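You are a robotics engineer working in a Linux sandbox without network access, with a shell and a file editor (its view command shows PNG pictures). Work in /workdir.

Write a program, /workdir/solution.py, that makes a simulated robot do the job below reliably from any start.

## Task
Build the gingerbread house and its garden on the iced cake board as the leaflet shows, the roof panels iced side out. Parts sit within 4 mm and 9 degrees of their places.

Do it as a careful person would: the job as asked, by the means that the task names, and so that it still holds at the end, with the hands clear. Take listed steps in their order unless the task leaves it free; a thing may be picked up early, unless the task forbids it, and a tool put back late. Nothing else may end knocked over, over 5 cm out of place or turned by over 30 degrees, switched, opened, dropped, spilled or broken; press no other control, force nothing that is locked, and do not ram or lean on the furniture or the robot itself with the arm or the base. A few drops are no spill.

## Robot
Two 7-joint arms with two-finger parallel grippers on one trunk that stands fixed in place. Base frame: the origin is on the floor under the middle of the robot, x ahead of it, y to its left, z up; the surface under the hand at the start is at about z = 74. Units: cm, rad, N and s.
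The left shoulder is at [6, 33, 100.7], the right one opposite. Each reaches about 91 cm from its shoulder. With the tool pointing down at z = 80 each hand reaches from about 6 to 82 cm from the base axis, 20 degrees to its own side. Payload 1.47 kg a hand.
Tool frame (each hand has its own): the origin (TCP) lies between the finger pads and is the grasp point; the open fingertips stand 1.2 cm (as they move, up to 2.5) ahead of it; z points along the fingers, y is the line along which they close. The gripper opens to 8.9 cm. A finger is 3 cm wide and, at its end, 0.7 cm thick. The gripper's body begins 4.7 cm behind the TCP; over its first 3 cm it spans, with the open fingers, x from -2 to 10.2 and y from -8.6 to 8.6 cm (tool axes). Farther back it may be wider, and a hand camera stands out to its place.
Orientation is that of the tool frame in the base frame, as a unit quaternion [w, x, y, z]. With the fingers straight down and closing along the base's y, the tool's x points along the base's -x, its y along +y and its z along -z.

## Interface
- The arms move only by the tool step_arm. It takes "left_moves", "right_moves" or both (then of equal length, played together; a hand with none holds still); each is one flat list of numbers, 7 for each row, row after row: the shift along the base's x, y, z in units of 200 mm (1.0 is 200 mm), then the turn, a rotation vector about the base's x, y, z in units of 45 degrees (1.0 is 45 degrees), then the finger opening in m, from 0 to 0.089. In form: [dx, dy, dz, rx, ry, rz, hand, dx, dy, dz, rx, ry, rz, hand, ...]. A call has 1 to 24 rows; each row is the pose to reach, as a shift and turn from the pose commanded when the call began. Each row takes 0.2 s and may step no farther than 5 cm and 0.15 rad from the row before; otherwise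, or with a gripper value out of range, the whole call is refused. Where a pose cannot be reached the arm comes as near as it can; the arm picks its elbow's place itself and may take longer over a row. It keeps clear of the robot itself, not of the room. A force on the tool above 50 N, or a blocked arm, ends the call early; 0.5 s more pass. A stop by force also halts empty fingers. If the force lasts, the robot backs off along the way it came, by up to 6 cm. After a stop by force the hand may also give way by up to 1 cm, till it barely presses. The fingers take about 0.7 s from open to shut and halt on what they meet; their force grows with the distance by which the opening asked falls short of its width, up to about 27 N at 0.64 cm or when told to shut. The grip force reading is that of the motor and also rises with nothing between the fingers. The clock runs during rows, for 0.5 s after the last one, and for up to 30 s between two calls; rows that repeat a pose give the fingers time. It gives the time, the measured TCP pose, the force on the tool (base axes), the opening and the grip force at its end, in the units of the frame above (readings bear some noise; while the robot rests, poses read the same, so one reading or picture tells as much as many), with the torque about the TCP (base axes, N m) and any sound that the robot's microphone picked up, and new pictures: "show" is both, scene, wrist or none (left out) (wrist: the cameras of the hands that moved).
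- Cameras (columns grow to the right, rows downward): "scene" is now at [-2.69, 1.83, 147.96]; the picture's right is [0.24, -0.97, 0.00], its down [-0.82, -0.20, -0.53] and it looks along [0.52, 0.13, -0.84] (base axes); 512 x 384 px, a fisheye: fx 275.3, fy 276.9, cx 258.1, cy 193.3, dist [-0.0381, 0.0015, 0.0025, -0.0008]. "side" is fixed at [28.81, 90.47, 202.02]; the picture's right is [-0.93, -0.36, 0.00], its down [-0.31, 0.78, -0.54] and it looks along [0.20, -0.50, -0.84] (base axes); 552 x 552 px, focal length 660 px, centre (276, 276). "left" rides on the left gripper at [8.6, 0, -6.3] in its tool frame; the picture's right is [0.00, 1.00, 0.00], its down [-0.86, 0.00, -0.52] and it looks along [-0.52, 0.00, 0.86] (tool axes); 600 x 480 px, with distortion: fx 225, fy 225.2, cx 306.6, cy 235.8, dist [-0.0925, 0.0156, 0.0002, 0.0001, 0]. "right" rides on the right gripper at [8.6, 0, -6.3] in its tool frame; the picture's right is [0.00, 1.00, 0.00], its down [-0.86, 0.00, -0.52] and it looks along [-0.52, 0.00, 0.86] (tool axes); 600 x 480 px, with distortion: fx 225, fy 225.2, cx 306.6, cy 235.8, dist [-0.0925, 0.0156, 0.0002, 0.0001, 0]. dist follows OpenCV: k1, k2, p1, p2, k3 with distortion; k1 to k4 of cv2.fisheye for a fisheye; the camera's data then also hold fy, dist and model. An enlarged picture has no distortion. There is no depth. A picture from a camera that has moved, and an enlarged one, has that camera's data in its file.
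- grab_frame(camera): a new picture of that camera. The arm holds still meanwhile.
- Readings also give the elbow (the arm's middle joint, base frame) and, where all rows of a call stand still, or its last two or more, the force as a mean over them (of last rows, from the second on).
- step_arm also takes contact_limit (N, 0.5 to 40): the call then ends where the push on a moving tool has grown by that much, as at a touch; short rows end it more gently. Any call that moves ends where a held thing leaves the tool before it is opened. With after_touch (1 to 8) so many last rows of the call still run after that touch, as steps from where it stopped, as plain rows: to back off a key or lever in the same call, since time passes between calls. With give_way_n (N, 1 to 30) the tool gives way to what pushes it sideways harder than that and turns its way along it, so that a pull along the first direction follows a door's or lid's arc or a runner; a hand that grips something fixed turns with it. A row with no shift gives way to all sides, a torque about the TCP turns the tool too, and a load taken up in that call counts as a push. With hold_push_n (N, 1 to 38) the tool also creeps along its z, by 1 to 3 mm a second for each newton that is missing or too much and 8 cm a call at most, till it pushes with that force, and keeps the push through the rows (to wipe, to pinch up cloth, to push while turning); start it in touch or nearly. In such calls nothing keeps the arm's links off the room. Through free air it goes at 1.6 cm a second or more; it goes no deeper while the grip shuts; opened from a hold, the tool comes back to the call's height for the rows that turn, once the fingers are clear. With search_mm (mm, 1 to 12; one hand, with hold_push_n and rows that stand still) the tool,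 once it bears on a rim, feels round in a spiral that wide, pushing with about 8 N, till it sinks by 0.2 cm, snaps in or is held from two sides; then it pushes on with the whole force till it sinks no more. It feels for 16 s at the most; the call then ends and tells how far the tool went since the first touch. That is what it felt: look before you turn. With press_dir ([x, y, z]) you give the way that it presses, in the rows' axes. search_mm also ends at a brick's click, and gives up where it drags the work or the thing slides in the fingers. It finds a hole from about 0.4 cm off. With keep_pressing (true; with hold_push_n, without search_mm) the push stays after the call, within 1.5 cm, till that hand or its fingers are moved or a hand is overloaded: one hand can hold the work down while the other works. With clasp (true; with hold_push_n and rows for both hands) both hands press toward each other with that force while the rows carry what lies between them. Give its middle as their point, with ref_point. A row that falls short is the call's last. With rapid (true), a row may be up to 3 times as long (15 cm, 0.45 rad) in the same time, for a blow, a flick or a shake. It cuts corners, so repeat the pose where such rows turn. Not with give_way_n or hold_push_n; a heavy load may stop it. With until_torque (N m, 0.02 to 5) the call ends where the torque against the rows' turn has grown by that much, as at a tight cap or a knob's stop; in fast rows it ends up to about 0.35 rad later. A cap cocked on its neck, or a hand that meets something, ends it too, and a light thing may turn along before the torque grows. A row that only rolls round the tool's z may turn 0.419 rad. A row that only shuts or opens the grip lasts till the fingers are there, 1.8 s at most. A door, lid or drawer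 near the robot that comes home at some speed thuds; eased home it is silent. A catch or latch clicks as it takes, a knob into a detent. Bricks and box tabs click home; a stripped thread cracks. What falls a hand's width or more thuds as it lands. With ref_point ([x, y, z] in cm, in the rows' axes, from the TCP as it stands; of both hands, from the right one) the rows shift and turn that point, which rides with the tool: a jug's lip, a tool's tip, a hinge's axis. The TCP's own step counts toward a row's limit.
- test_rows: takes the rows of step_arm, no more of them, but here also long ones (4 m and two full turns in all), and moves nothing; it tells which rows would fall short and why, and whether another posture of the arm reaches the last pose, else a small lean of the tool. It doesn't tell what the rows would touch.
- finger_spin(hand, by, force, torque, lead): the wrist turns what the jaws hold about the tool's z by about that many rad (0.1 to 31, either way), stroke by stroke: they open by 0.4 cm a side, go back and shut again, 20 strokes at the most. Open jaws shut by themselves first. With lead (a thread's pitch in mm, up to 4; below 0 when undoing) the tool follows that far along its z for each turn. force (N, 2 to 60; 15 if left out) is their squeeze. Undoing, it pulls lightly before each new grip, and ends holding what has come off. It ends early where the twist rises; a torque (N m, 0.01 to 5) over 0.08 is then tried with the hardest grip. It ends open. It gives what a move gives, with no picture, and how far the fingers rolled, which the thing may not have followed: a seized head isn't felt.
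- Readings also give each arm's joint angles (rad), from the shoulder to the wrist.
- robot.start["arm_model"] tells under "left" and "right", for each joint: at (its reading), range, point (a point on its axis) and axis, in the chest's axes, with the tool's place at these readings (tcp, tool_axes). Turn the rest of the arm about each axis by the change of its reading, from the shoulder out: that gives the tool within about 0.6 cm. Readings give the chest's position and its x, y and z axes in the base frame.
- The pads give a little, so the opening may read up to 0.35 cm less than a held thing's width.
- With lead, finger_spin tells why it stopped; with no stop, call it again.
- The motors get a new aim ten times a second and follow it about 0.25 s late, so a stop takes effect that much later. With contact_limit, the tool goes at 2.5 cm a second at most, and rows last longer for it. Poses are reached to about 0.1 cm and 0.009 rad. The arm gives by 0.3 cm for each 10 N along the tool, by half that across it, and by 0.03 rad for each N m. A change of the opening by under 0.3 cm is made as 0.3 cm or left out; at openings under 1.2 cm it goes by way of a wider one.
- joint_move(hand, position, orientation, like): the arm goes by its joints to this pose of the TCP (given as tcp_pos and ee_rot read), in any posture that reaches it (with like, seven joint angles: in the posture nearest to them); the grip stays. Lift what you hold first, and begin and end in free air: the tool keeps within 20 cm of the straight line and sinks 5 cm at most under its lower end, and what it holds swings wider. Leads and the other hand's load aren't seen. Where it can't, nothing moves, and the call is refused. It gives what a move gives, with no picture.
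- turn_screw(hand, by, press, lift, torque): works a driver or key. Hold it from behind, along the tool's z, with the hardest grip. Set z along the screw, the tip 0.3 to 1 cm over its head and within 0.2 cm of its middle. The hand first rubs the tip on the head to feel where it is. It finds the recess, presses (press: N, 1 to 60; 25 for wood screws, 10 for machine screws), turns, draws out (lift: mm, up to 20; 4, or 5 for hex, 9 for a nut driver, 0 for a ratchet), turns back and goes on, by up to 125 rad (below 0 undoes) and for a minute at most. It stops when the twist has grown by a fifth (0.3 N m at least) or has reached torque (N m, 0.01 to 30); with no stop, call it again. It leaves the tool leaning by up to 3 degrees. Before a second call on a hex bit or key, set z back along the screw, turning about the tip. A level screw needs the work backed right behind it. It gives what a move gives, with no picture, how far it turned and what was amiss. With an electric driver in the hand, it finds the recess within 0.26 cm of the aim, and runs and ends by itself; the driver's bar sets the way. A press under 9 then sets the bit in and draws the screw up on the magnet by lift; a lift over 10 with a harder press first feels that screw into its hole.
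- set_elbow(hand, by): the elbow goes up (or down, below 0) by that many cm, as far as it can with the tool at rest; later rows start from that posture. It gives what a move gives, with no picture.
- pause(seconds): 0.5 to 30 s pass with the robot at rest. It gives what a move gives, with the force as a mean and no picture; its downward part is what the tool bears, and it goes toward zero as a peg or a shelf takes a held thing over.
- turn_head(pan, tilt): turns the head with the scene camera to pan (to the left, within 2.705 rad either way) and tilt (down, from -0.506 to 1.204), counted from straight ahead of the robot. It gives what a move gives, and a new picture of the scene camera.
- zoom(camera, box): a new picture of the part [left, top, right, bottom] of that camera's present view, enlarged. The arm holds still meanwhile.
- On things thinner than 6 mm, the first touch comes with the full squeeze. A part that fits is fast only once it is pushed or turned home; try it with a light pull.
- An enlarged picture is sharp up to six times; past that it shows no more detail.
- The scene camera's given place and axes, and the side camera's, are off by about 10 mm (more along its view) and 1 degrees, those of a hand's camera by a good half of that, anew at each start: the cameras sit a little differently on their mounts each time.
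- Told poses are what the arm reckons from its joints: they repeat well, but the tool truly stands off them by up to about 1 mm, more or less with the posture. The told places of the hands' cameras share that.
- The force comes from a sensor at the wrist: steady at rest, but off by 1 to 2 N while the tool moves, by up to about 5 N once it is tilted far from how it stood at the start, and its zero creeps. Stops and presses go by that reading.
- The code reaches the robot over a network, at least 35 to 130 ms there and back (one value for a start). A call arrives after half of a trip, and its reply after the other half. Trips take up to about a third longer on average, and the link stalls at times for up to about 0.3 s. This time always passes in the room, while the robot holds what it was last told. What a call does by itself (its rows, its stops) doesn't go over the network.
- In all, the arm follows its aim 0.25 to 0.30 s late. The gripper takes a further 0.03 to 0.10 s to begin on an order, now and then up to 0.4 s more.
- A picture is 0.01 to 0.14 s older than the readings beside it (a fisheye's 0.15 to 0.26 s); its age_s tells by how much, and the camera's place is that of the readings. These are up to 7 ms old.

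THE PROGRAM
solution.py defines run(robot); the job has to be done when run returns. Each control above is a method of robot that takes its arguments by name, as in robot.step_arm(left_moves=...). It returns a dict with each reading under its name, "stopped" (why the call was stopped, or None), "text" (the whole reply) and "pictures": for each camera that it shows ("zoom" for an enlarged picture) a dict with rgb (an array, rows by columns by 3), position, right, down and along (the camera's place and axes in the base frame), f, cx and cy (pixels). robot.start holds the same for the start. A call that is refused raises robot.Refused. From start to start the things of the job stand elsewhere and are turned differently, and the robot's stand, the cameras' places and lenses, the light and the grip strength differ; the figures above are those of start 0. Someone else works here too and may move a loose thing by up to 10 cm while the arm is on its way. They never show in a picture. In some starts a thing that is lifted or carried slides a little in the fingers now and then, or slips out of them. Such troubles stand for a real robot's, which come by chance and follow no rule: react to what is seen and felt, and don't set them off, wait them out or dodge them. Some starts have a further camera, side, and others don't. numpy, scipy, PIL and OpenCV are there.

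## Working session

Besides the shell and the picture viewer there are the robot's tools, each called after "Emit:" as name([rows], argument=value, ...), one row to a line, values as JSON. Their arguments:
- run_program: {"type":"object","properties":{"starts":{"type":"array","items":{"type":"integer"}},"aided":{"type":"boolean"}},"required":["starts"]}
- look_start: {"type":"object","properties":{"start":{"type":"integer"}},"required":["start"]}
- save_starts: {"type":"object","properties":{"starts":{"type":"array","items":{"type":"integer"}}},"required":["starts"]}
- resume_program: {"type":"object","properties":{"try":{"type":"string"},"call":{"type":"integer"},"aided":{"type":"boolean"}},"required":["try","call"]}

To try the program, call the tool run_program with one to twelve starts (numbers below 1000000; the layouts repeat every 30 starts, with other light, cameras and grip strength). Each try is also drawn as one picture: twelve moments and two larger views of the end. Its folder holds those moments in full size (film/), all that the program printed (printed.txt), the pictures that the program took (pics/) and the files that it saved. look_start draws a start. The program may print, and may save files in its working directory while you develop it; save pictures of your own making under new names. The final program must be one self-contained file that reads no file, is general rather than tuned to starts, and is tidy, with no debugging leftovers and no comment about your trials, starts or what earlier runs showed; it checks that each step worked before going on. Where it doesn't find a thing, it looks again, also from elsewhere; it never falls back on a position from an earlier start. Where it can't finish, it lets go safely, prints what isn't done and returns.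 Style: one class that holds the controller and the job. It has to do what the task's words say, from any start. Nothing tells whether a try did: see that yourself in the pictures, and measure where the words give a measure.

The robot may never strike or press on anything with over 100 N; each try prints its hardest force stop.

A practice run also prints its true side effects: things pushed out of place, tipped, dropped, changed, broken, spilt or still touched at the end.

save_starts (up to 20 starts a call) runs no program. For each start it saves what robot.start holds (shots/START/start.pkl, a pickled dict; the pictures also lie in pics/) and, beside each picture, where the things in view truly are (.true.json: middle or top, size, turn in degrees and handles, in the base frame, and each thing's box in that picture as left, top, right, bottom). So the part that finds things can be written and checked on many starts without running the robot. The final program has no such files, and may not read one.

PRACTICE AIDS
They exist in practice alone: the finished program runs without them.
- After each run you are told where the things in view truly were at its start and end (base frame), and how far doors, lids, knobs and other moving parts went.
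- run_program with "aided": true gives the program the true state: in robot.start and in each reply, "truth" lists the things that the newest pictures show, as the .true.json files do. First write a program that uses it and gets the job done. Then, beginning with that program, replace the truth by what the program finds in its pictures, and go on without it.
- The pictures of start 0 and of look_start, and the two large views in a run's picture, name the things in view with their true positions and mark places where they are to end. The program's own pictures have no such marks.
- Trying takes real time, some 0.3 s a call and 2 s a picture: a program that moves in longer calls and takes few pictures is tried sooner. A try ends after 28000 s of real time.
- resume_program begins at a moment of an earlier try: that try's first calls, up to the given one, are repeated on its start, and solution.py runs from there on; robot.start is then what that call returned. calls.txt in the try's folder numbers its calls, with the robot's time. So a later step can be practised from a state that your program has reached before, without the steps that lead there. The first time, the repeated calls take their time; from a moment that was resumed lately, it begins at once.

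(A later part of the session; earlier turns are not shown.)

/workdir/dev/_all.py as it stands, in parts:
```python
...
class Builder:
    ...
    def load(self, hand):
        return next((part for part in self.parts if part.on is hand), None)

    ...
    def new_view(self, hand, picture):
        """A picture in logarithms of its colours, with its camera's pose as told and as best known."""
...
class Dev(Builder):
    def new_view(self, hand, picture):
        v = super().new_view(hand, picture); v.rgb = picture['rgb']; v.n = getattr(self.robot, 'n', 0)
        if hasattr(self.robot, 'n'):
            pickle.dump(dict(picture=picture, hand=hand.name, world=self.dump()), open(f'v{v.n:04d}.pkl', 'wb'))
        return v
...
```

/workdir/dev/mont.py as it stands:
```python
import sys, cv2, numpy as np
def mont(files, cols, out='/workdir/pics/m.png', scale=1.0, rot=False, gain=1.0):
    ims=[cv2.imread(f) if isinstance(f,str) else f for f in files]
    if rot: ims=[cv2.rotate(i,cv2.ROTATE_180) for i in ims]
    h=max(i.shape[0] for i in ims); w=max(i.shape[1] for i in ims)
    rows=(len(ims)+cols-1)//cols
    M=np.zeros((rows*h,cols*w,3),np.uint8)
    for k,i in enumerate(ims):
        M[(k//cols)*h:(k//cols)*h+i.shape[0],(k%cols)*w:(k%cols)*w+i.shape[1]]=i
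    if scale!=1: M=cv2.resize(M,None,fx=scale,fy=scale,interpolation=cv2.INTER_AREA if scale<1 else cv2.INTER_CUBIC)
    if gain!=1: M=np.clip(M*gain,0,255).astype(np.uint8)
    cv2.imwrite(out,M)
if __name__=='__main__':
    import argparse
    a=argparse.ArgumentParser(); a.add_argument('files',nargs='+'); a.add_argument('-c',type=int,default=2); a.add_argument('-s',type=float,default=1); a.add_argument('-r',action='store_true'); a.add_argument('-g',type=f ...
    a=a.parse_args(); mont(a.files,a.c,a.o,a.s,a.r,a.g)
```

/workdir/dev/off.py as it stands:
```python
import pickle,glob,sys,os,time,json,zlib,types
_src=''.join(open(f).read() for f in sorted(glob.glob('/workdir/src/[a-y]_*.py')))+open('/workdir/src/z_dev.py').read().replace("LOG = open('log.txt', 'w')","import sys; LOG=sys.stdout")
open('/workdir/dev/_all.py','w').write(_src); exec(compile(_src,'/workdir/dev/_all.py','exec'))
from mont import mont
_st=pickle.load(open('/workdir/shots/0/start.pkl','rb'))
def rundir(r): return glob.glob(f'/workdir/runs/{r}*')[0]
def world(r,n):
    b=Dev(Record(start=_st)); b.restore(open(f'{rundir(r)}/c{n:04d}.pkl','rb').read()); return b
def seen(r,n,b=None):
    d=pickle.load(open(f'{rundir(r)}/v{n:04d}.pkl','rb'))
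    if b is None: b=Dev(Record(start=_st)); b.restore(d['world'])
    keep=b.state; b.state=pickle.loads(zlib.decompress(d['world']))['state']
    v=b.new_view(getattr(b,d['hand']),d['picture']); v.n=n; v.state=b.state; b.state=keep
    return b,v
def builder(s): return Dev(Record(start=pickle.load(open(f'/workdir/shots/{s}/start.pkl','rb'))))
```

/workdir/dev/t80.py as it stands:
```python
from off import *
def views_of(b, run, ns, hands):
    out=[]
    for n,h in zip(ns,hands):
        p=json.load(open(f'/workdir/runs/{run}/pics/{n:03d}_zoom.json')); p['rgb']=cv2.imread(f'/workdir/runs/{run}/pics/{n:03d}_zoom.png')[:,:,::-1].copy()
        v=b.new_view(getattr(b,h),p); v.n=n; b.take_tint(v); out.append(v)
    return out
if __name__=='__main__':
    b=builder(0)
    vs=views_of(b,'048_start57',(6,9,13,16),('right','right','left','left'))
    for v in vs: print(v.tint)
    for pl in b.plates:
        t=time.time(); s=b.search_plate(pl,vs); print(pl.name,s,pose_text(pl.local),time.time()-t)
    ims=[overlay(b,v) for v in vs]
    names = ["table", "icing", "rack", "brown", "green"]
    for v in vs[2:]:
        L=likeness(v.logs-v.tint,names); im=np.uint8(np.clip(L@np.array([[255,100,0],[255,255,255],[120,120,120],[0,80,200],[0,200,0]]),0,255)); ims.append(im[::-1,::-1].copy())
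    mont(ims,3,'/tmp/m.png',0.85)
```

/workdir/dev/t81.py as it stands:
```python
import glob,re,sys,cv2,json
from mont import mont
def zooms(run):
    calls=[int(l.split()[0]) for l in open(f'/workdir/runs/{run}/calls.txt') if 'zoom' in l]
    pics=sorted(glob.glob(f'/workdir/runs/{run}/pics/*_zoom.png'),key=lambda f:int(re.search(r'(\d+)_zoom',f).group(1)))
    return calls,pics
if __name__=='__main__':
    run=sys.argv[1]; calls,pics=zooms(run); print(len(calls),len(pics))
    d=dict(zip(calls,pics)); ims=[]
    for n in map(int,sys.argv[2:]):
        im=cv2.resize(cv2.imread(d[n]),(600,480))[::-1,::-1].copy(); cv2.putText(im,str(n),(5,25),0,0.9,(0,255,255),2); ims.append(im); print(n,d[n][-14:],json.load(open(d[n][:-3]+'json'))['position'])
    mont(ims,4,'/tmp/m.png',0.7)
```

View /tmp/m.png

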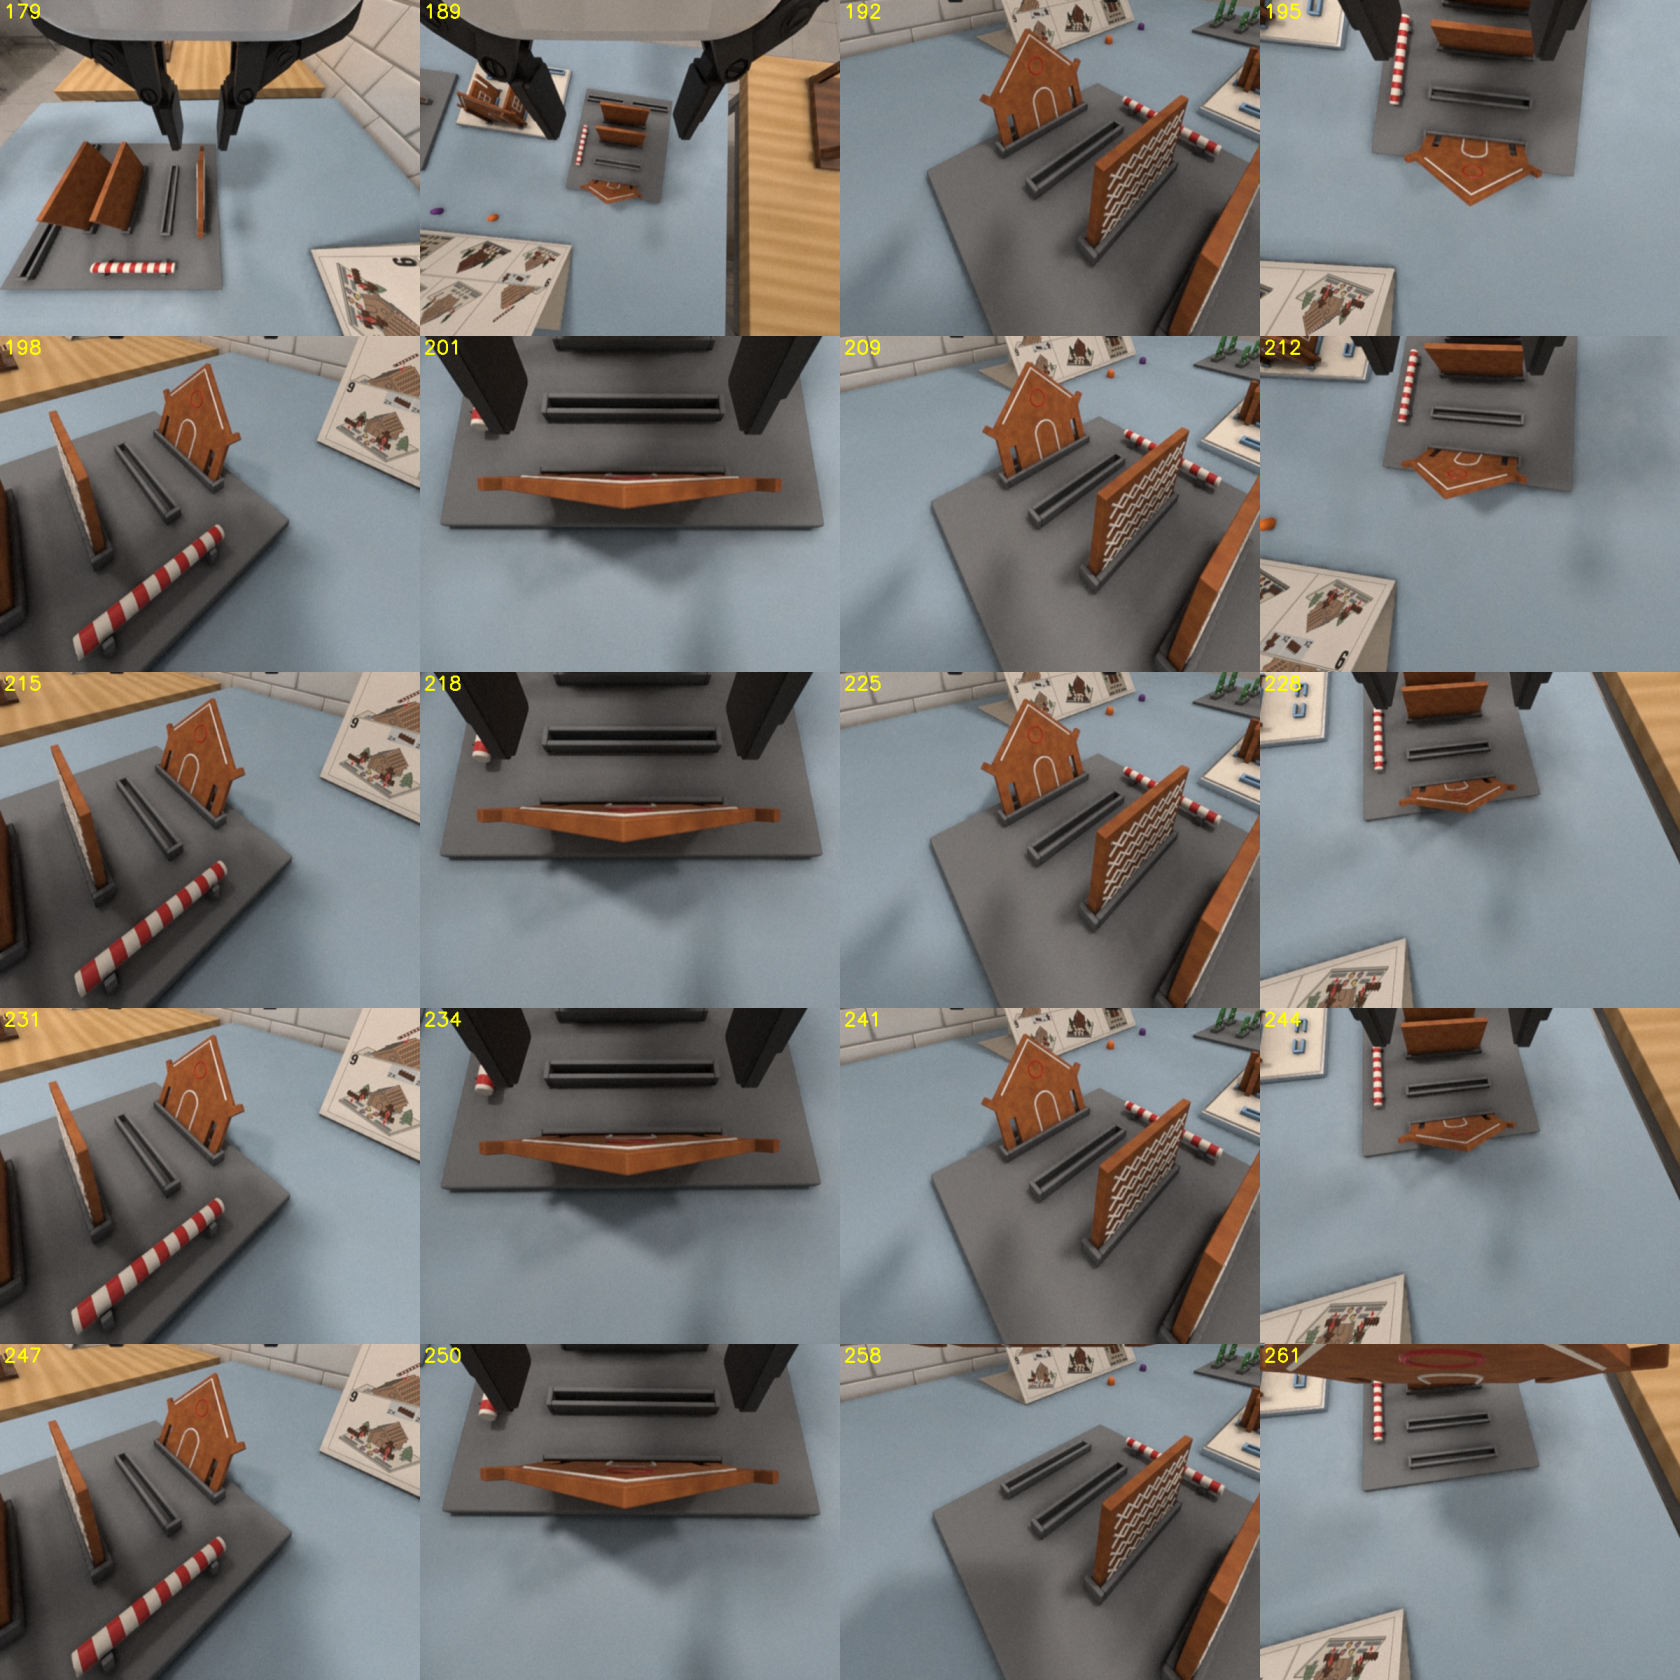

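```bash
cd /workdir && cat src/j_panels.py src/k_loose.py
```

```text
    # ------------------------------------------------------------ choosing how to hold a part

    @staticmethod
    def grasps(part):
        """The tool's poses, in a part's frame, with which the part can go into its place; each with its cost."""
        if part.soft:
            lean = 30 if part.place[1, 3] > -6 else 0     # away from the house, if that is close
            return [(0, hand_pose(0, 0, WAIST, turn, lean) @ frame(z=-2.3)) for turn in (75, 90, 105)]
        if part.name == "candy stick":
            return [(abs(x) / 2 + 5 * up, hand_pose(x, 0, part.grip + up, turn))
                    for turn in (0, 180) for x in (0, -2, 2, -4, 4) for up in (0, 0.15)]
        leans = (0,) if part.name == "roof panel" else (0, -12, 12, -24, 24)
        return [((lean / 12) ** 2, hand_pose(0, 0, part.grip, turn, lean)) for turn in (0, 180) for lean in leans]

    def holds(self, part):
        """All ways to hold a panel or the stick: by its faces from any side, or edge to edge."""
        holds = [Record(cost=cost, grasp=grasp, gap=3.0, width=part.width) for cost, grasp in self.grasps(part)]
        middle = part.cloud.mean(0)
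        for turn, lean, overlap in itertools.product((0, 180), range(0, 360, 15), (3.2, 2.0)):
            aimed = hand_pose(*middle, turn, lean)
            rim = apply(inv(aimed), part.bodies[0][0].verts)[:, 2].min()
            grasp = aimed @ frame(z=rim + overlap - 2.5)
            holds.append(Record(cost=3.7 - overlap, grasp=grasp, gap=3.0, width=part.width))
        for (height, across, width, gap), face, turn, lean in itertools.product(
                part.spans, (0, 180), (0, 180), (-55, -45, -30, 30, 45, 55)):
            corner = frame(z=height, yaw=face, roll=90) @ hand_pose(0, 0, 0.08 - THICK / 2, across + turn, lean)
            grasp = corner @ frame(x=-1.5 * np.sign(lean), z=-fingertip(width))
            holds.append(Record(cost=1.5, grasp=grasp, gap=gap, width=width))
        return holds

    @staticmethod
    def places(part):
        """Where on the board a part is let go. A roof panel stands steeper then, to leave the finger room."""
        if part.name == "roof panel":
            return [part.place @ frame(y=THICK / 2, z=0.13, roll=11) @ frame(y=-THICK / 2)]
        return [raised(part.place, 0.55 * (part.name == "candy stick")) @ frame(yaw=yaw)
                for yaw in range(0, 360, 15 if part.soft else 180)]

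    def choose_place(self, hand, part, grasp, relief):
        """The cost of putting a part down with a grasp, and which way round that is done best."""
        options = []
        for place in self.places(part):
            pose = self.board.local @ place @ grasp
            cost = self.strain(hand, pose) + self.strain(hand, raised(pose, part.entry + 1))
            if cost < np.inf and part.soft:
                cost += self.crowding(hand, raised(pose, 0.3), 2.6, relief)
            elif cost < np.inf:
                cost += self.crowding(hand, pose, 2.0, relief, part.name not in ON_RIDGE)
            options.append((cost, place))
        return min(options, key=lambda option: option[0])

    def plan_placing(self, part):
        """The best way to take a part as it stands and bring it straight to its place."""
        if part.soft:
            return self.plan_gumdrop(part, (self.board.local @ part.place)[None, :3, 3], part.entry + 0.05, (0,))
        hand, relief, best = part.rack.hand, self.relief(part), Record(cost=np.inf)
        for cost, grasp in self.grasps(part):
            pose = self.pose(part) @ grasp
            cost += self.strain(hand, pose) + self.strain(hand, raised(pose, 6))
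            cost += self.crowding(hand, pose, 3.0, relief)
            if cost < best.cost and pose[2, 2] < -0.6:
                onward, place = self.choose_place(hand, part, grasp, relief)
                twists = self.wrist(hand, np.array([self.tool(hand), pose, self.board.local @ place @ grasp])).twist
                cost += onward + np.abs(np.diff(twists)).sum() / 400
                if cost < best.cost:
                    best = Record(cost=cost, hand=hand, grasp=grasp, gap=3.0, width=part.width,
                                  place=self.board.local @ place)
        return best

    def free_table(self, part, near, avoid=None):
        """How much room there is at each point of the plan, and some roomy points near a given one."""
        bare = self.table & (self.relief(part).exact < TABLE + 0.2) & (True if avoid is None else ~avoid)
        room = cv2.distanceTransform(np.uint8(bare), cv2.DIST_L2, 3) * CELL
        points, space = plan_points(8).reshape(-1, 3), room[::8, ::8].ravel()
        costs = norm((points - near)[:, :2], axis=1) + 3 * np.maximum(part.size / 2 + 2 - space, 0)
        order = np.argsort(costs)
        return Record(room=room, points=points[order[space[order] > 4.5][:360:7]])

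    @staticmethod
    def laid_out(part, attitude, free):
        """A panel or the stick in an attitude on each of the free points, in all turns that leave room round it."""
        places = shifted(TURNS @ attitude, free.points[:, None]).reshape(-1, 4, 4)
        points = part.cloud @ places[:, :3, :3].mT + places[:, None, :3, 3]
        return places[sample(free.room, on_plan(points), cv2.INTER_NEAREST).min(1) > 2.5]

    def free_hands(self, point):
        """The hands that hold nothing, the one that is handier for a point first."""
        hands = [hand for hand in self.hands if self.load(hand) is None]
        return sorted(hands, key=lambda hand: norm(point - hand.shoulder) - 12 * (hand is self.busy))

    def easiest(self, hand, poses, gap, relief, extra=0):
        """The cost of the best of many tool poses, and that pose."""
        poses = poses.reshape(-1, 4, 4)
        costs = self.strain(hand, poses) + self.strain(hand, raised(poses, 6)) + extra
        best, choice = np.inf, None
        for index in np.argsort(costs)[:48]:
            if costs[index] < best:
                cost = costs[index] + self.crowding(hand, raised(poses[index], 0.1), gap, relief)
                if cost < best:
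                    best, choice = cost, poses[index]
        return best, choice

    def plan_gumdrop(self, gumdrop, points, rim, tilts):
        """The best way to take a gumdrop and stand it on one of some points.

        The fingertips stay over a rim there; they come in at a slant, and so get close by the eaves.
        Let go at one of the tilts, it rocks back upright. Without tilts it is only moved, and put down as it lay.
        """
        pose, relief = self.pose(gumdrop), self.relief(gumdrop)
        roof = [part for part in self.parts if part.done and part.name in ON_RIDGE]
        under_eaves = Record(**vars(relief) | {"for_tips": self.relief(gumdrop, *roof).tight})
        waist = apply(pose, (0, 0, WAIST))
        up = pose[:3, 2] if tilts else np.array([0.0, 0.0, 1.0])
        turns, squared = (frame(yaw=heading(way)) @ TURNS for way in (pose[:3, 2], self.board.local[:3, 0]))
        facings = [turns] if up[2] > 0.98 else [turns[:1], turns[12:13]]
        corners, best = self.extent(gumdrop), Record(cost=np.inf)
        for facing, lean, tilt, offset in itertools.product(
                facings, range(-60, 49, 6), tilts or [0], (0, -0.55, 0.55, -1.1, 1.1)):
            axis = (facing[0] @ hand_pose(0, 0, 0, 0, lean))[:3, :3].T @ up
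            upright = lean if len(facing) > 1 else np.degrees(np.arctan2(-axis[0], -axis[2]))
            onward = upright - np.sign(upright) * tilt
            height = WAIST * np.cos(np.radians(tilt)) + 0.9 * np.sin(np.radians(tilt)) + 0.16 * (not tilts)
            leans = np.radians([lean, onward])
            floor = self.floor_at(waist) + 0.1 + gumdrop.entry * (gumdrop.on is self.board)
            rooms = np.array([waist[2] - floor, height - rim])
            depth = np.min((rooms - 1.5 * np.abs(np.sin(leans)) + offset * np.sin(leans)) / np.cos(leans))
            cost = np.sum(leans ** 2) * 2 + (tilt / 20) ** 2 + offset ** 2 / 3 + (max(0.5 - depth, 0) / 0.2) ** 2
            if abs(onward) > 62 or depth < 0.1 or cost > best.cost:
                continue
            pad = frame(-offset, 0, depth - 2.5)
            takes = shifted(facing @ hand_pose(0, 0, 0, 0, lean) @ pad, waist)
            askew = 0 if tilts else 20 * (np.ptp(corners @ takes[:, :3, 1].T, axis=0) - gumdrop.width)
            for hand in self.free_hands(waist):
                there, take = self.easiest(hand, takes, 3.0, relief, askew)
                if cost + there < best.cost:
                    goals = shifted(squared @ hand_pose(0, 0, height, 0, onward) @ pad, points[:, None])
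                    back, goal = self.easiest(hand, goals, 2.6, under_eaves)
                    total = cost + there + back + 0.3 * (hand is not self.busy)
                    if total < best.cost:
                        place = goal @ inv(take) @ pose
                        best = Record(cost=total, hand=hand, grasp=inv(pose) @ take, gap=3.0,
                                      width=gumdrop.width if tilts else np.ptp(corners @ take[:3, 1]) - 0.04,
                                      place=place, onward=back, rest=level(place, TABLE) if tilts else place)
        return best

    def access(self, places, hands, relief, holds):
        """For each of many places of a part, the cost of getting at it there with one of some holds."""
        ways = list(itertools.product(hands, holds))
        if not ways or not len(places):
            return np.inf
        strains = np.array([self.strain(hand, places @ hold.grasp) for hand, hold in ways])
        costs = np.full(len(places), np.inf)
        for index in np.argsort(strains.min(0))[:300]:
            way = strains[:, index].argmin()
            hand, hold = ways[way]
            pose = raised(places[index] @ hold.grasp, 0.1)
            costs[index] = strains[way, index] + self.crowding(hand, pose, hold.gap, relief)
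        return costs

    def plan_turning(self, part, free):
        """The best way to bring a panel or the stick onto the free table: upright, on its side or flat.

        It is put down so that a hand gets at it for the next step.
        """
        def downward(attitude, hold):
            return -attitude[2, :3] @ hold.grasp[:3, 2]

        def suits(attitude, hold):
            return (downward(attitude, hold) > 0.55
                    and apply(attitude @ hold.grasp, hand_skin(hold.gap)[0])[:, 2].min() > -0.05)

        def resting(attitude):
            corners = apply(attitude, part.bodies[0][0].verts)
            return shifted(attitude, -np.r_[corners.mean(0)[:2], corners[:, 2].min()])

        pose, relief, holds, best = self.pose(part), self.relief(part), self.holds(part), Record(cost=np.inf)
        attitudes = [(int(pitch % 180 > 0), resting(frame(pitch=pitch))) for pitch in part.stands]
        attitudes += [(2, resting(frame(roll=roll))) for roll in (-90, 90) if part.spans]
        for rank, attitude in attitudes:
            if best.cost < 30 * rank:
                break
            places = self.laid_out(part, attitude, free)
            suited = [hold for hold in holds if suits(attitude, hold)]
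            if rank:
                aims = [aim for better, aim in attitudes if better < rank]
                onward = [hold for hold in suited if any(suits(aim, hold) for aim in aims)]
            else:
                onward = [hold for hold in suited if downward(attitude, hold) > 0.99]
            extra = self.access(places, self.hands if rank else [part.rack.hand], relief, onward)
            for hold, hand in itertools.product(suited, self.free_hands(pose[:3, 3])):
                steep = np.array([downward(pose, hold), downward(attitude, hold)])
                cost = 30 * rank + hold.cost + 4 * np.sum((1 - steep) ** 2) + 0.3 * (hand is not self.busy)
                if steep[0] > 0.55 and cost < best.cost:
                    cost += self.easiest(hand, pose @ hold.grasp, hold.gap, relief)[0]
                    if cost < best.cost:
                        back, goal = self.easiest(hand, places @ hold.grasp, hold.gap, relief, extra)
                        if cost + back < best.cost:
                            place = goal @ inv(hold.grasp)
                            best = Record(cost=cost + back, hand=hand, grasp=hold.grasp, gap=hold.gap, width=hold.width,
                                          place=place, rest=place)
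        return best

    # ------------------------------------------------------------ finding loose parts

    def rest_poses(self, point):
        """How a gumdrop may rest with its middle at a point, each way with the slack that is left to it."""
        standing = frame(*point[:2], self.floor_at(point))
        lying = [standing @ frame(z=0.85, yaw=yaw, pitch=93) @ frame(z=-0.8) for yaw in range(0, 360, 45)]
        return [(standing, (1, 1, 0, 0, 0, 0))] + [(pose, (0, 1, 1, 30, 0, 0)) for pose in lying]

    def recognise(self, gumdrop, views, point):
        """Fits a gumdrop to close pictures: standing, lying or, failing that, leaning on something."""
        (standing, slack), *lying = self.rest_poses(point)
        leaning = (0.5, 0.5, 0.5, 25, 25, 0)
        results = []
        for pose, slack in [(standing, slack), (standing, leaning), *lying, *((pose, leaning) for pose, _ in lying)]:
            gumdrop.on, gumdrop.local = None, pose
            results.append((self.fit(gumdrop, views, slack, 0.45) - 0.08 * (slack is leaning), gumdrop.local))
            support, best = max(results, key=lambda result: result[0])
            if support > (0.9 if len(results) < 2 + len(lying) else 0.75):
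                break
        self.attach(gumdrop, self.carrier_at(point), best)
        if support < 0.45:
            self.lose(gumdrop)
        return support >= 0.45

    def examine_gumdrop(self, hand, gumdrop, point):
        """Looks at a place from two sides, and tries the gumdrop on the patches of its colour there."""
        views = self.circle(hand, point, 5, 14, (10, 30, 45, 60), 2)
        return any(self.recognise(gumdrop, views, seen) for view in views for seen in self.blobs(view, gumdrop)[:2])

    def agreement(self, part, clues, poses):
        """For many poses of a part, how well it lies on its colour and covers the unexplained patches."""
        total = 0
        for clue in clues:
            seen = np.float32(self.eye(clue.view) @ poses)
            points = np.float32(part.cloud) @ seen[:, :3, :3].mT + seen[:, None, :3, 3]
            pixels = np.float32(project(clue.view, points))
            behind = sample(clue.near, pixels, cv2.INTER_NEAREST) * (points[..., 2] - 0.8) > 1
            hidden = behind | ~inside(clue.view, pixels)
            total += np.where(hidden, 0.7, sample(clue.colour, pixels)).mean(1) / len(clues)
            squares = (dot(pixels, pixels)[..., None] - 2 * pixels @ clue.spots.T).min(1) + dot(clue.spots, clue.spots)
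            apart = np.sqrt(np.abs(squares)) * points[..., 2].mean(1, keepdims=True) / clue.view.f
            total += clue.weight * np.mean(1 / (1 + (apart / (0.3 + part.size / 16)) ** 4), axis=1)
        return total - np.maximum(TABLE - (poses[:, 2, :3] @ part.cloud.T).min(1) - poses[:, 2, 3], 0)

    def climb(self, part, clues, poses):
        """Betters each of some poses by random steps that grow finer. Gives them with the best first."""
        middle = frame(*part.cloud.mean(0))
        for step in np.geomspace(1, 0.1, 18):
            steps = self.chance.normal(0, step * np.repeat([part.size / 16, 14], 3), (len(poses), 10, 6))
            steps[:, 0] = 0
            tried = poses[:, None] @ middle @ nudge(steps) @ inv(middle)
            merits = self.agreement(part, clues, tried.reshape(-1, 4, 4)).reshape(len(poses), -1)
            poses = tried[np.arange(len(poses)), merits.argmax(1)]
        return poses[np.argsort(-merits.max(1))]

    def clues(self, part, views):
        """For each picture that shows an unexplained patch of a part's colour, what it tells of the part."""
        clues = []
        for view in views:
            every, fresh, near = self.stains(view, part)
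            count, labels, stats, _ = cv2.connectedComponentsWithStats(cv2.morphologyEx(fresh, cv2.MORPH_OPEN, disc(1)))
            if count > 1:
                areas = stats[1:, cv2.CC_STAT_AREA]
                spots = np.argwhere(np.isin(labels, 1 + np.flatnonzero(areas > areas.max() / 4)))[:, ::-1]
                clues.append(Record(view=view, near=np.float32(near), weight=len(spots) ** 0.5,
                                    colour=cv2.GaussianBlur(np.float32(every), (0, 0), 2),
                                    spots=np.float32(self.chance.choice(spots, 40))))
        total = sum(clue.weight for clue in clues)
        for clue in clues:
            clue.weight /= total
        return clues

    def locate(self, part, views, point, guess):
        """Finds a panel or the stick, in whatever attitude, from several pictures of a point."""
        clues = self.clues(part, views)
        if len(clues) < 2:
            return False
        middle = frame(*part.cloud.mean(0))
        spread = self.chance.normal(0, (2, 2, 3, 90, 90, 90), (1500, 6))
        poses = shifted(nudge(spread), point + (0, 0, 2)) @ inv(middle)
        poses = self.climb(part, clues, poses[np.argsort(-self.agreement(part, clues, poses))[:20]])
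        poses = self.climb(part, clues, np.array([poses[0] @ middle @ frame(pitch=pitch) @ inv(middle)
                                                  for pitch in range(0, 360, 20)]))
        starts = []
        for pose in poses:
            if len(starts) < 3 and all(angle_between(pose[:3, 2], other[:3, 2]) > 30 for other in starts):
                starts.append(pose)
        results = []
        for start in starts + [guess] * (guess is not None):
            part.local = start
            support = self.fit(part, views, (0.6, 0.6, 0.6, 8, 8, 8), 0.6)
            merit = self.agreement(part, clues, part.local[None])[0]
            log("   located", round(merit, 2), round(support, 2), pose_text(part.local))
            results.append((merit + support / 2, part.local))
        merit, pose = max(results, key=lambda result: result[0])
        part.local = None
        return merit > 1.7 and self.note(part, pose)

    def examine_panel(self, hand, part, point, guess):
        """Tries the poses in which a panel or the stick is likely to be, and then all others."""
        views = self.circle(hand, point + (0, 0, 2), 3 + 0.7 * part.size, 12 + part.size, (10, 25, 40, 55), 3)
        middle, place = part.cloud.mean(0), self.board.local @ part.place
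        askew = [place @ frame(roll=roll) for roll in (-16, 16) if part.entry == RAIL]
        for pose in (guess, place, part.rack.local @ part.home, *askew):
            if views and pose is not None and norm((apply(pose, middle) - point)[:2]) < 3:
                part.local = pose
                support = self.fit(part, views, (0.4, 0.4, 0.2, 3, 3, 3), 0.5)
                log("   expected", round(support, 2), round(self.coverage(part, views), 2))
                if support > (0.4 if part.name == "candy stick" else 0.6) and self.coverage(part, views) > 0.5:
                    return self.note(part, part.local)
        part.local = None
        return self.locate(part, views, point, guess)

    def note(self, part, pose):
        """Takes a fitted pose for that of a panel or the stick, as far as the part can lie so."""
        middle = frame(*part.cloud.mean(0))
        if part.name == "candy stick":
            pose = frame(*pose[:3, 3], heading(pose[:3, 0]), -np.degrees(np.arcsin(pose[2, 0])))
        elif part.name == "roof panel" and pose[2, 2] < 0:
            pose = pose @ middle @ frame(pitch=180) @ inv(middle)
        corners = apply(pose, part.bodies[0][0].verts)
        sunk = self.floor_at(corners[corners[:, 2].argmin()]) - corners[:, 2].min()
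        self.attach(part, self.carrier_at(apply(pose, middle[:3, 3])), raised(pose, np.clip(sunk, 0, 0.5)))
        return True

    def examine(self, part, point, guess=None):
        """Takes a close look at a place. Tells whether the part is there."""
        for hand in self.free_hands(point):
            part.near, hand.gap = point, 6.0
            if self.examine_gumdrop(hand, part, point) if part.soft else self.examine_panel(hand, part, point, guess):
                return True
            if self.busy is hand:
                break
        return False

    def wide_views(self, near):
        """Pictures of the whole table, one by one, beginning above a point."""
        spots = grid((42, 68), (-45, -15, 15, 45), (TABLE,))
        for spot in [np.clip(near, spots.min(0), spots.max(0)), *sorted(spots, key=lambda spot: norm(spot - near))]:
            for hand in self.free_hands(spot):
                if hand.side * spot[1] > -8:
                    hand.gap = 8.9
                    yield self.overview(hand, *spot[:2])
                    break

    def find(self, part):
        """Finds how a loose part lies: where it was last seen, or else anywhere on the table."""
        guess = None if part.local is None else self.pose(part)
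        self.lose(part)
        if guess is not None and self.examine(part, part.near, guess):
            return
        near = self.plates[2].local[:3, 3] if part.near is None else part.near
        for view in self.wide_views(near):
            if any(self.examine(part, point) for point in self.blobs(view, part)[:2]):
                return
        part.near = near
        raise Trouble(f"the {part.name} is not to be found")

    def misplacement(self, part):
        """How far a part's middle is off, in the frame of its place, and by how much the part is turned."""
        miss = inv(self.board.local @ part.place) @ self.pose(part)
        middle = np.zeros(3) if part.soft else part.cloud.mean(0)
        lengthwise, upward = np.degrees(np.arccos(np.clip([abs(miss[0, 0]), miss[2, 2]], -1, 1)))
        angle = upward if part.soft else lengthwise if part.name == "candy stick" else max(lengthwise, upward)
        return apply(miss, middle) - middle, angle

    def seated(self, part, leeway=1):
        """Whether a part is in its place, or only needs a push along the ridge. Leeway widens the bounds."""
        shift, angle = self.misplacement(part)
        log("   misplacement", shift, round(angle, 1))
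        shift *= (0.1, 0.55, 0.75) if part.name in ON_RIDGE else 1
        return norm(shift) < (0.2 if part.soft else 0.36) * leeway and angle < 5 * leeway
```

```bash
cd /workdir/dev && sed -n 95,180p ../src/b_models.py | grep -v "^$" | head -100; sed -n 1,131p ../src/d_head.py | grep -v "^$" | sed -n 1,125p
```

```text
def on_board(x, y, yaw=0.0):
    return frame(x, y, ICING, yaw)
def on_rack(x, y):
    return frame(x, y, DECK)
def on_slope(side):
    """A roof panel's place: its lower edge in the gables' hooks, its iced side (-y) out."""
    return on_board(6 * side, 4.5, 90 * side) @ frame(z=5.8, roll=-45) @ frame(y=-THICK / 2)
# The leaflet's steps: kind of part, its rack, where it stands there, its place on the board.
LEAFLET = [
    *[("wall", "house rack", on_rack(6.4 * s, -11.5), on_board(4.5 * s, 4.5, 90)) for s in (-1, 1)],
    *[("gable", "house rack", on_rack(0, y), on_board(0, to)) for y, to in ((6.5, 8.1), (12, 0.9))],
    *[("roof panel", "house rack", on_rack(0, y), on_slope(s)) for y, s in ((-5.5, -1), (0.3, 1))],
    ("candy stick", "house rack", frame(10.4, 3, DECK + 1.3, 90), frame(0, 4.5, ICING + 12.46, 90)),
    *[("tree foot", "garden rack", on_rack(5 * s, 6.5), on_board(11 * s, 4.5, 90)) for s in (-1, 1)],
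    *[("tree top", "garden rack", on_rack(5 * s, 12), on_board(11 * s, 4.5)) for s in (-1, 1)],
    ("yellow gumdrop", None, None, on_board(-2.1, -4.3)),
    ("red gumdrop", None, None, on_board(2.1, -4.3)),
    ("purple gumdrop", None, None, on_board(-2.1, -8.9)),
    ("orange gumdrop", None, None, on_board(2.1, -8.9)),
    *[("fence", "garden rack", on_rack(5.5 * s, -4.5), on_board(9.2 * s, -9.2)) for s in (-1, 1)],
    *[("man", "garden rack", on_rack(5 * s, 1), on_board(7 * s, -4.5)) for s in (-1, 1)],
]
def board_bodies():
    ring = [(0.985, 0), (1.365, 0), (1.365, 0.21), (1.305, 0.27), (1.045, 0.27), (0.985, 0.21)]
    broken = {"wall": [(5.5, 0)], "tree foot": [(1.9, -1.7), (1.9, 1.7)]}
    rails = []
    for kind, _, _, place in LEAFLET:
        if kind in ("wall", "tree foot", "fence", "man"):
            rails += slot(place, KINDS[kind].foot + 0.11, RAIL, broken.get(kind))
        elif "gumdrop" in kind:
            rails.append(lathe(ring, place, hollow=True))
    return [(mesh(block((-14.5, 14.5), (-11.2, 11.2), (0, ICING))), "icing"), (mesh(*rails), "rail")]
def rack_bodies(name):
    holders = [solid for kind, rack, home, _ in LEAFLET if rack == name and kind != "candy stick"
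               for solid in slot(home, KINDS[kind].foot + 0.15, 0.95)]
    return [(mesh(block((-13, 13), (-15, 15), (DECK - 0.5, DECK))), "rack"), (mesh(*holders), "rack")]
def fingertip(gap):
    """How far the fingertips stand ahead of the TCP."""
    return np.interp(gap, (3.0, 5.0, 7.0, 8.9), (2.5, 2.3, 1.9, 1.2))
def hand_solids(gap):
    """The fingers, and all that is behind them, in the tool's frame."""
    a, tip = gap / 2, fingertip(gap)
    knuckle = 5.3 + 0.8 * a, np.interp(a, (0, 1.5, 2.5, 4.45), (-3.8, -4.6, -5.2, -7.0))
    link = [(a, tip - 3.8), (a + 1.6, tip - 4.1), knuckle, (5, knuckle[1] - 2.5), (a, -4.7)]
    fingers, rest = [], []
    for side in (frame(), frame(yaw=180)):
        fingers += [block((-1.6, 1.6), (a, a + 0.68), (tip - 3.8, tip), side),
                    block((-1.0, 1.0), (a + 0.68, a + 1.3), (tip - 4.2, tip - 0.85), side)]
        rest.append(prism(link, 2.6, side @ frame(yaw=90)))
    rest += [prism([(-2.1, -4.6), (2.1, -4.6), (3.8, -16), (-3.8, -16)], 10.2),
             block((-5.5, -2.5), (-1.7, 1.7), (-11.9, -7.5))]
    return fingers, rest
CAMERA_BODY = [prism([(7.0, -7.7), (8.8, -6.0), (10.7, -8.5), (8.8, -9.7)], 4.0),
               prism([(3.4, -11.0), (7.6, -8.2), (8.4, -9.3), (3.4, -12.6)], 1.6)]
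CAMERA = frame(8.6, 0, -6.3) @ frame(pitch=-31.14) @ frame(yaw=90)
def skin(shape, spacing=0.8):
    """Points along all edges of a shape."""
    ends = shape.verts[shape.edges[shape.edges[:, 0] < shape.edges[:, 1], :2]]
    points = np.vstack([np.linspace(a, b, int(norm(b - a) / spacing) + 2) for a, b in ends])
    return points[np.unique(np.rint(points * 4), axis=0, return_index=True)[1]]
@functools.cache
def hand_skin(gap):
    fingers, rest = hand_solids(gap)
    return skin(mesh(*fingers)), skin(mesh(*rest, *CAMERA_BODY))
# ---------------------------------------------------------------- the job
class Trouble(Exception):
    """A step did not go as it should."""
class OutOfReach(Trouble):
    """A part or its place cannot be reached where the board and the racks now stand."""
class Builder:
    """Moves the two arms, keeps track of every thing by the hand cameras, and does the job."""
    def __init__(self, robot):
        self.robot = robot
        self.state = robot.start
        self.hands = [Record(name=name, side=side, shoulder=np.array([6.0, 33.0 * side, 100.7]), gap=8.9,
                             mount=np.zeros(6), tint=None, lens=robot.start["pictures"][name],
                             rest=hand_pose(*rest, 106, 180))
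                      for name, side, rest in (("left", 1, (30, 60)), ("right", -1, (36, -46)))]
        self.left, self.right = self.hands
        self.board = Record(name="board", bodies=board_bodies(), on=None, local=None)
        racks = {name: Record(name=name, bodies=rack_bodies(name), on=None, local=None, hand=hand)
                 for name, hand in (("house rack", self.left), ("garden rack", self.right))}
        self.plates = [self.board, *racks.values()]
        self.parts = [Record(name=kind, **vars(KINDS[kind]), on=racks.get(rack), local=home,
                             rack=racks.get(rack), home=home, place=place, near=None,
                             loose=rack is None, stuck=False, done=False, jams=0)
                      for kind, rack, home, place in LEAFLET]
        self.chance = np.random.default_rng(0)
        self.strength = None    # what the grip force reads with empty fingers shut
        self.table = None       # on the plan: where the table is
        self.barred = None      # on the plan: where something tall may be
        self.drawn = []         # the plates that were drawn nearer, in that order, each with where it stood
        self.busy = None        # the hand that is out of its rest
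    # ------------------------------------------------------------ where things are
    def tool(self, hand):
        w, x, y, z = self.state[f"{hand.name}_ee_rot"]
        pose = frame(*self.state[f"{hand.name}_tcp_pos"])
        pose[:3, :3] = Rotation.from_quat([x, y, z, w]).as_matrix()
        return pose
    def opening(self, hand):
        return self.state[f"{hand.name}_opening"]
    def grip_force(self, hand):
        return self.state[f"{hand.name}_grasp_force"]
    def load(self, hand):
        return next((part for part in self.parts if part.on is hand), None)
    def held(self, thing):
        return thing.on is self.left or thing.on is self.right
    def pose(self, thing, view=None):
        """A thing's pose: it rests on the table, on another thing or in a hand."""
        if thing.on is None:
            return thing.local
        if self.held(thing):
            own = view is not None and view.hand is thing.on
            return (view.camera @ inv(CAMERA) if own else self.tool(thing.on)) @ thing.local
        return self.pose(thing.on) @ thing.local
    def attach(self, thing, carrier, pose=None):
        """From now on the thing goes with this carrier."""
        pose = self.pose(thing) if pose is None else pose
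        thing.on, thing.local = carrier, np.eye(4)
        thing.local = inv(self.pose(thing)) @ pose
    def lose(self, part):
        """From now on it is only known near which point a part should be."""
        if part.local is not None:
            part.near = self.middle(part)
            part.near[2] = self.floor_at(part.near) + 0.8
        part.on, part.local, part.loose = None, None, True
    @staticmethod
    def bears(lower, upper):
        """Whether, in their places, one part rests on the other."""
        return CARRIES.get(lower.name) == upper.name and norm((lower.place - upper.place)[:2, 3]) < 10
    def covered(self, part):
        return any(other.done and self.bears(part, other) for other in self.parts)
    def middle(self, thing):
        corners = self.extent(thing)
        return (corners.min(0) + corners.max(0)) / 2
    def known(self):
        return [thing for thing in self.plates + self.parts if thing.local is not None
                and (thing.on is None or self.held(thing) or thing.on.local is not None)]
    def extent(self, thing):
        """The corners of a thing, in the base frame."""
        return apply(self.pose(thing), np.vstack([shape.verts for shape, _ in thing.bodies]))
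    def relief(self, *without):
        """Heights over the plan: as they are, widened a little, and widened for free travel."""
        near, _ = render(PLAN, [(shape, FROM_ABOVE @ self.pose(thing)) for thing in self.known()
                                if not self.held(thing) and not any(thing is other for other in without)
                                for shape, _ in thing.bodies])
        heights = np.float32(np.maximum(FROM_ABOVE[2, 3] - 1 / np.maximum(near, 1e-9), TABLE))
        if self.barred is not None:
            heights[self.barred] = TABLE + 34
        wide = cv2.dilate(heights, disc(1.75 / CELL))
        for part in self.parts:
            if part.local is None and part.near is not None and not part.soft:
                around = norm((plan_points() - part.near)[..., :2], axis=-1) < part.size / 2 + 3
                wide[around] = np.maximum(wide[around], part.near[2] + 0.7 * part.size)
        tight = cv2.dilate(heights, disc(1))
        return Record(exact=heights, tight=tight, for_tips=tight, wide=wide)
    @staticmethod
    def headroom(heights, points):
        return np.min(points[:, 2] - sample(heights, on_plan(points), cv2.INTER_NEAREST))
    def carrier_at(self, point):
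        """The plate under a point, if any."""
        for plate in self.plates:
            half = plate.bodies[0][0].verts.max(0)
            if np.all(np.abs(apply(inv(plate.local), point)[:2]) < half[:2]):
                return plate
        return None
    def floor_at(self, point):
        plate = self.carrier_at(point)
        return TABLE + (0 if plate is None else plate.bodies[0][0].verts[:, 2].max())
```

```bash
cd /workdir/dev && cat > t82.py <<'E'
from t80 import *
from t81 import zooms
run='048_start52'
calls,pics=zooms(run); d=dict(zip(calls,pics))
def view(b,n,h='left'):
    p=json.load(open(d[n][:-3]+'json')); p['rgb']=cv2.imread(d[n])[:,:,::-1].copy()
    v=b.new_view(getattr(b,h),p); v.n=n; return v
if __name__=='__main__':
    for n in (179,189,192,195,198,201,218,250):
        p=json.load(open(d[n][:-3]+'json')); print(n,{k:p[k] for k in ('position','right','down','along','f','cx','cy')})
E
python t82.py
```

```text
179 {'position': [72.16, 30.02, 98.91], 'right': [-0.9995, 0.0319, -0.0013], 'down': [0.0266, 0.8543, 0.5191], 'along': [0.0176, 0.5187, -0.8547], 'f': 195.4, 'cx': 307.3, 'cy': 235.7}
189 {'position': [73.74, 41.0, 112.17], 'right': [0.1203, -0.9927, -0.0017], 'down': [-0.9819, -0.1193, 0.1474], 'along': [-0.1465, -0.016, -0.9891], 'f': 195.4, 'cx': 307.3, 'cy': 235.7}
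192 {'position': [55.42, 54.5, 95.43], 'right': [0.6483, 0.7615, 0.0033], 'down': [0.2784, -0.241, 0.9297], 'along': [0.7087, -0.6018, -0.3682], 'f': 346.0, 'cx': 310.4, 'cy': 418.1}
195 {'position': [69.1, 37.86, 108.03], 'right': [0.0794, -0.9968, 0.0015], 'down': [-0.9958, -0.0792, 0.0462], 'along': [-0.0459, -0.0051, -0.9989], 'f': 369.7, 'cx': 293.3, 'cy': 331.0}
198 {'position': [58.16, 19.21, 95.37], 'right': [-0.7586, 0.6517, 0.002], 'down': [0.2418, 0.2785, 0.9295], 'along': [0.6051, 0.7055, -0.3688], 'f': 344.9, 'cx': 309.5, 'cy': 417.5}
201 {'position': [78.15, 38.44, 93.73], 'right': [-0.0322, -0.9995, 0.0004], 'down': [-0.9652, 0.0311, 0.2598], 'along': [-0.2597, 0.008, -0.9656], 'f': 401.6, 'cx': 287.5, 'cy': 255.2}
218 {'position': [78.44, 38.41, 93.53], 'right': [-0.0372, -0.9993, 0.0007], 'down': [-0.9537, 0.0356, 0.2986], 'along': [-0.2985, 0.0104, -0.9544], 'f': 395.5, 'cx': 288.8, 'cy': 272.1}
250 {'position': [79.05, 38.35, 93.23], 'right': [-0.0258, -0.9996, -0.004], 'down': [-0.9343, 0.0227, 0.3558], 'along': [-0.3556, 0.0129, -0.9346], 'f': 386.7, 'cx': 288.9, 'cy': 302.1}
```

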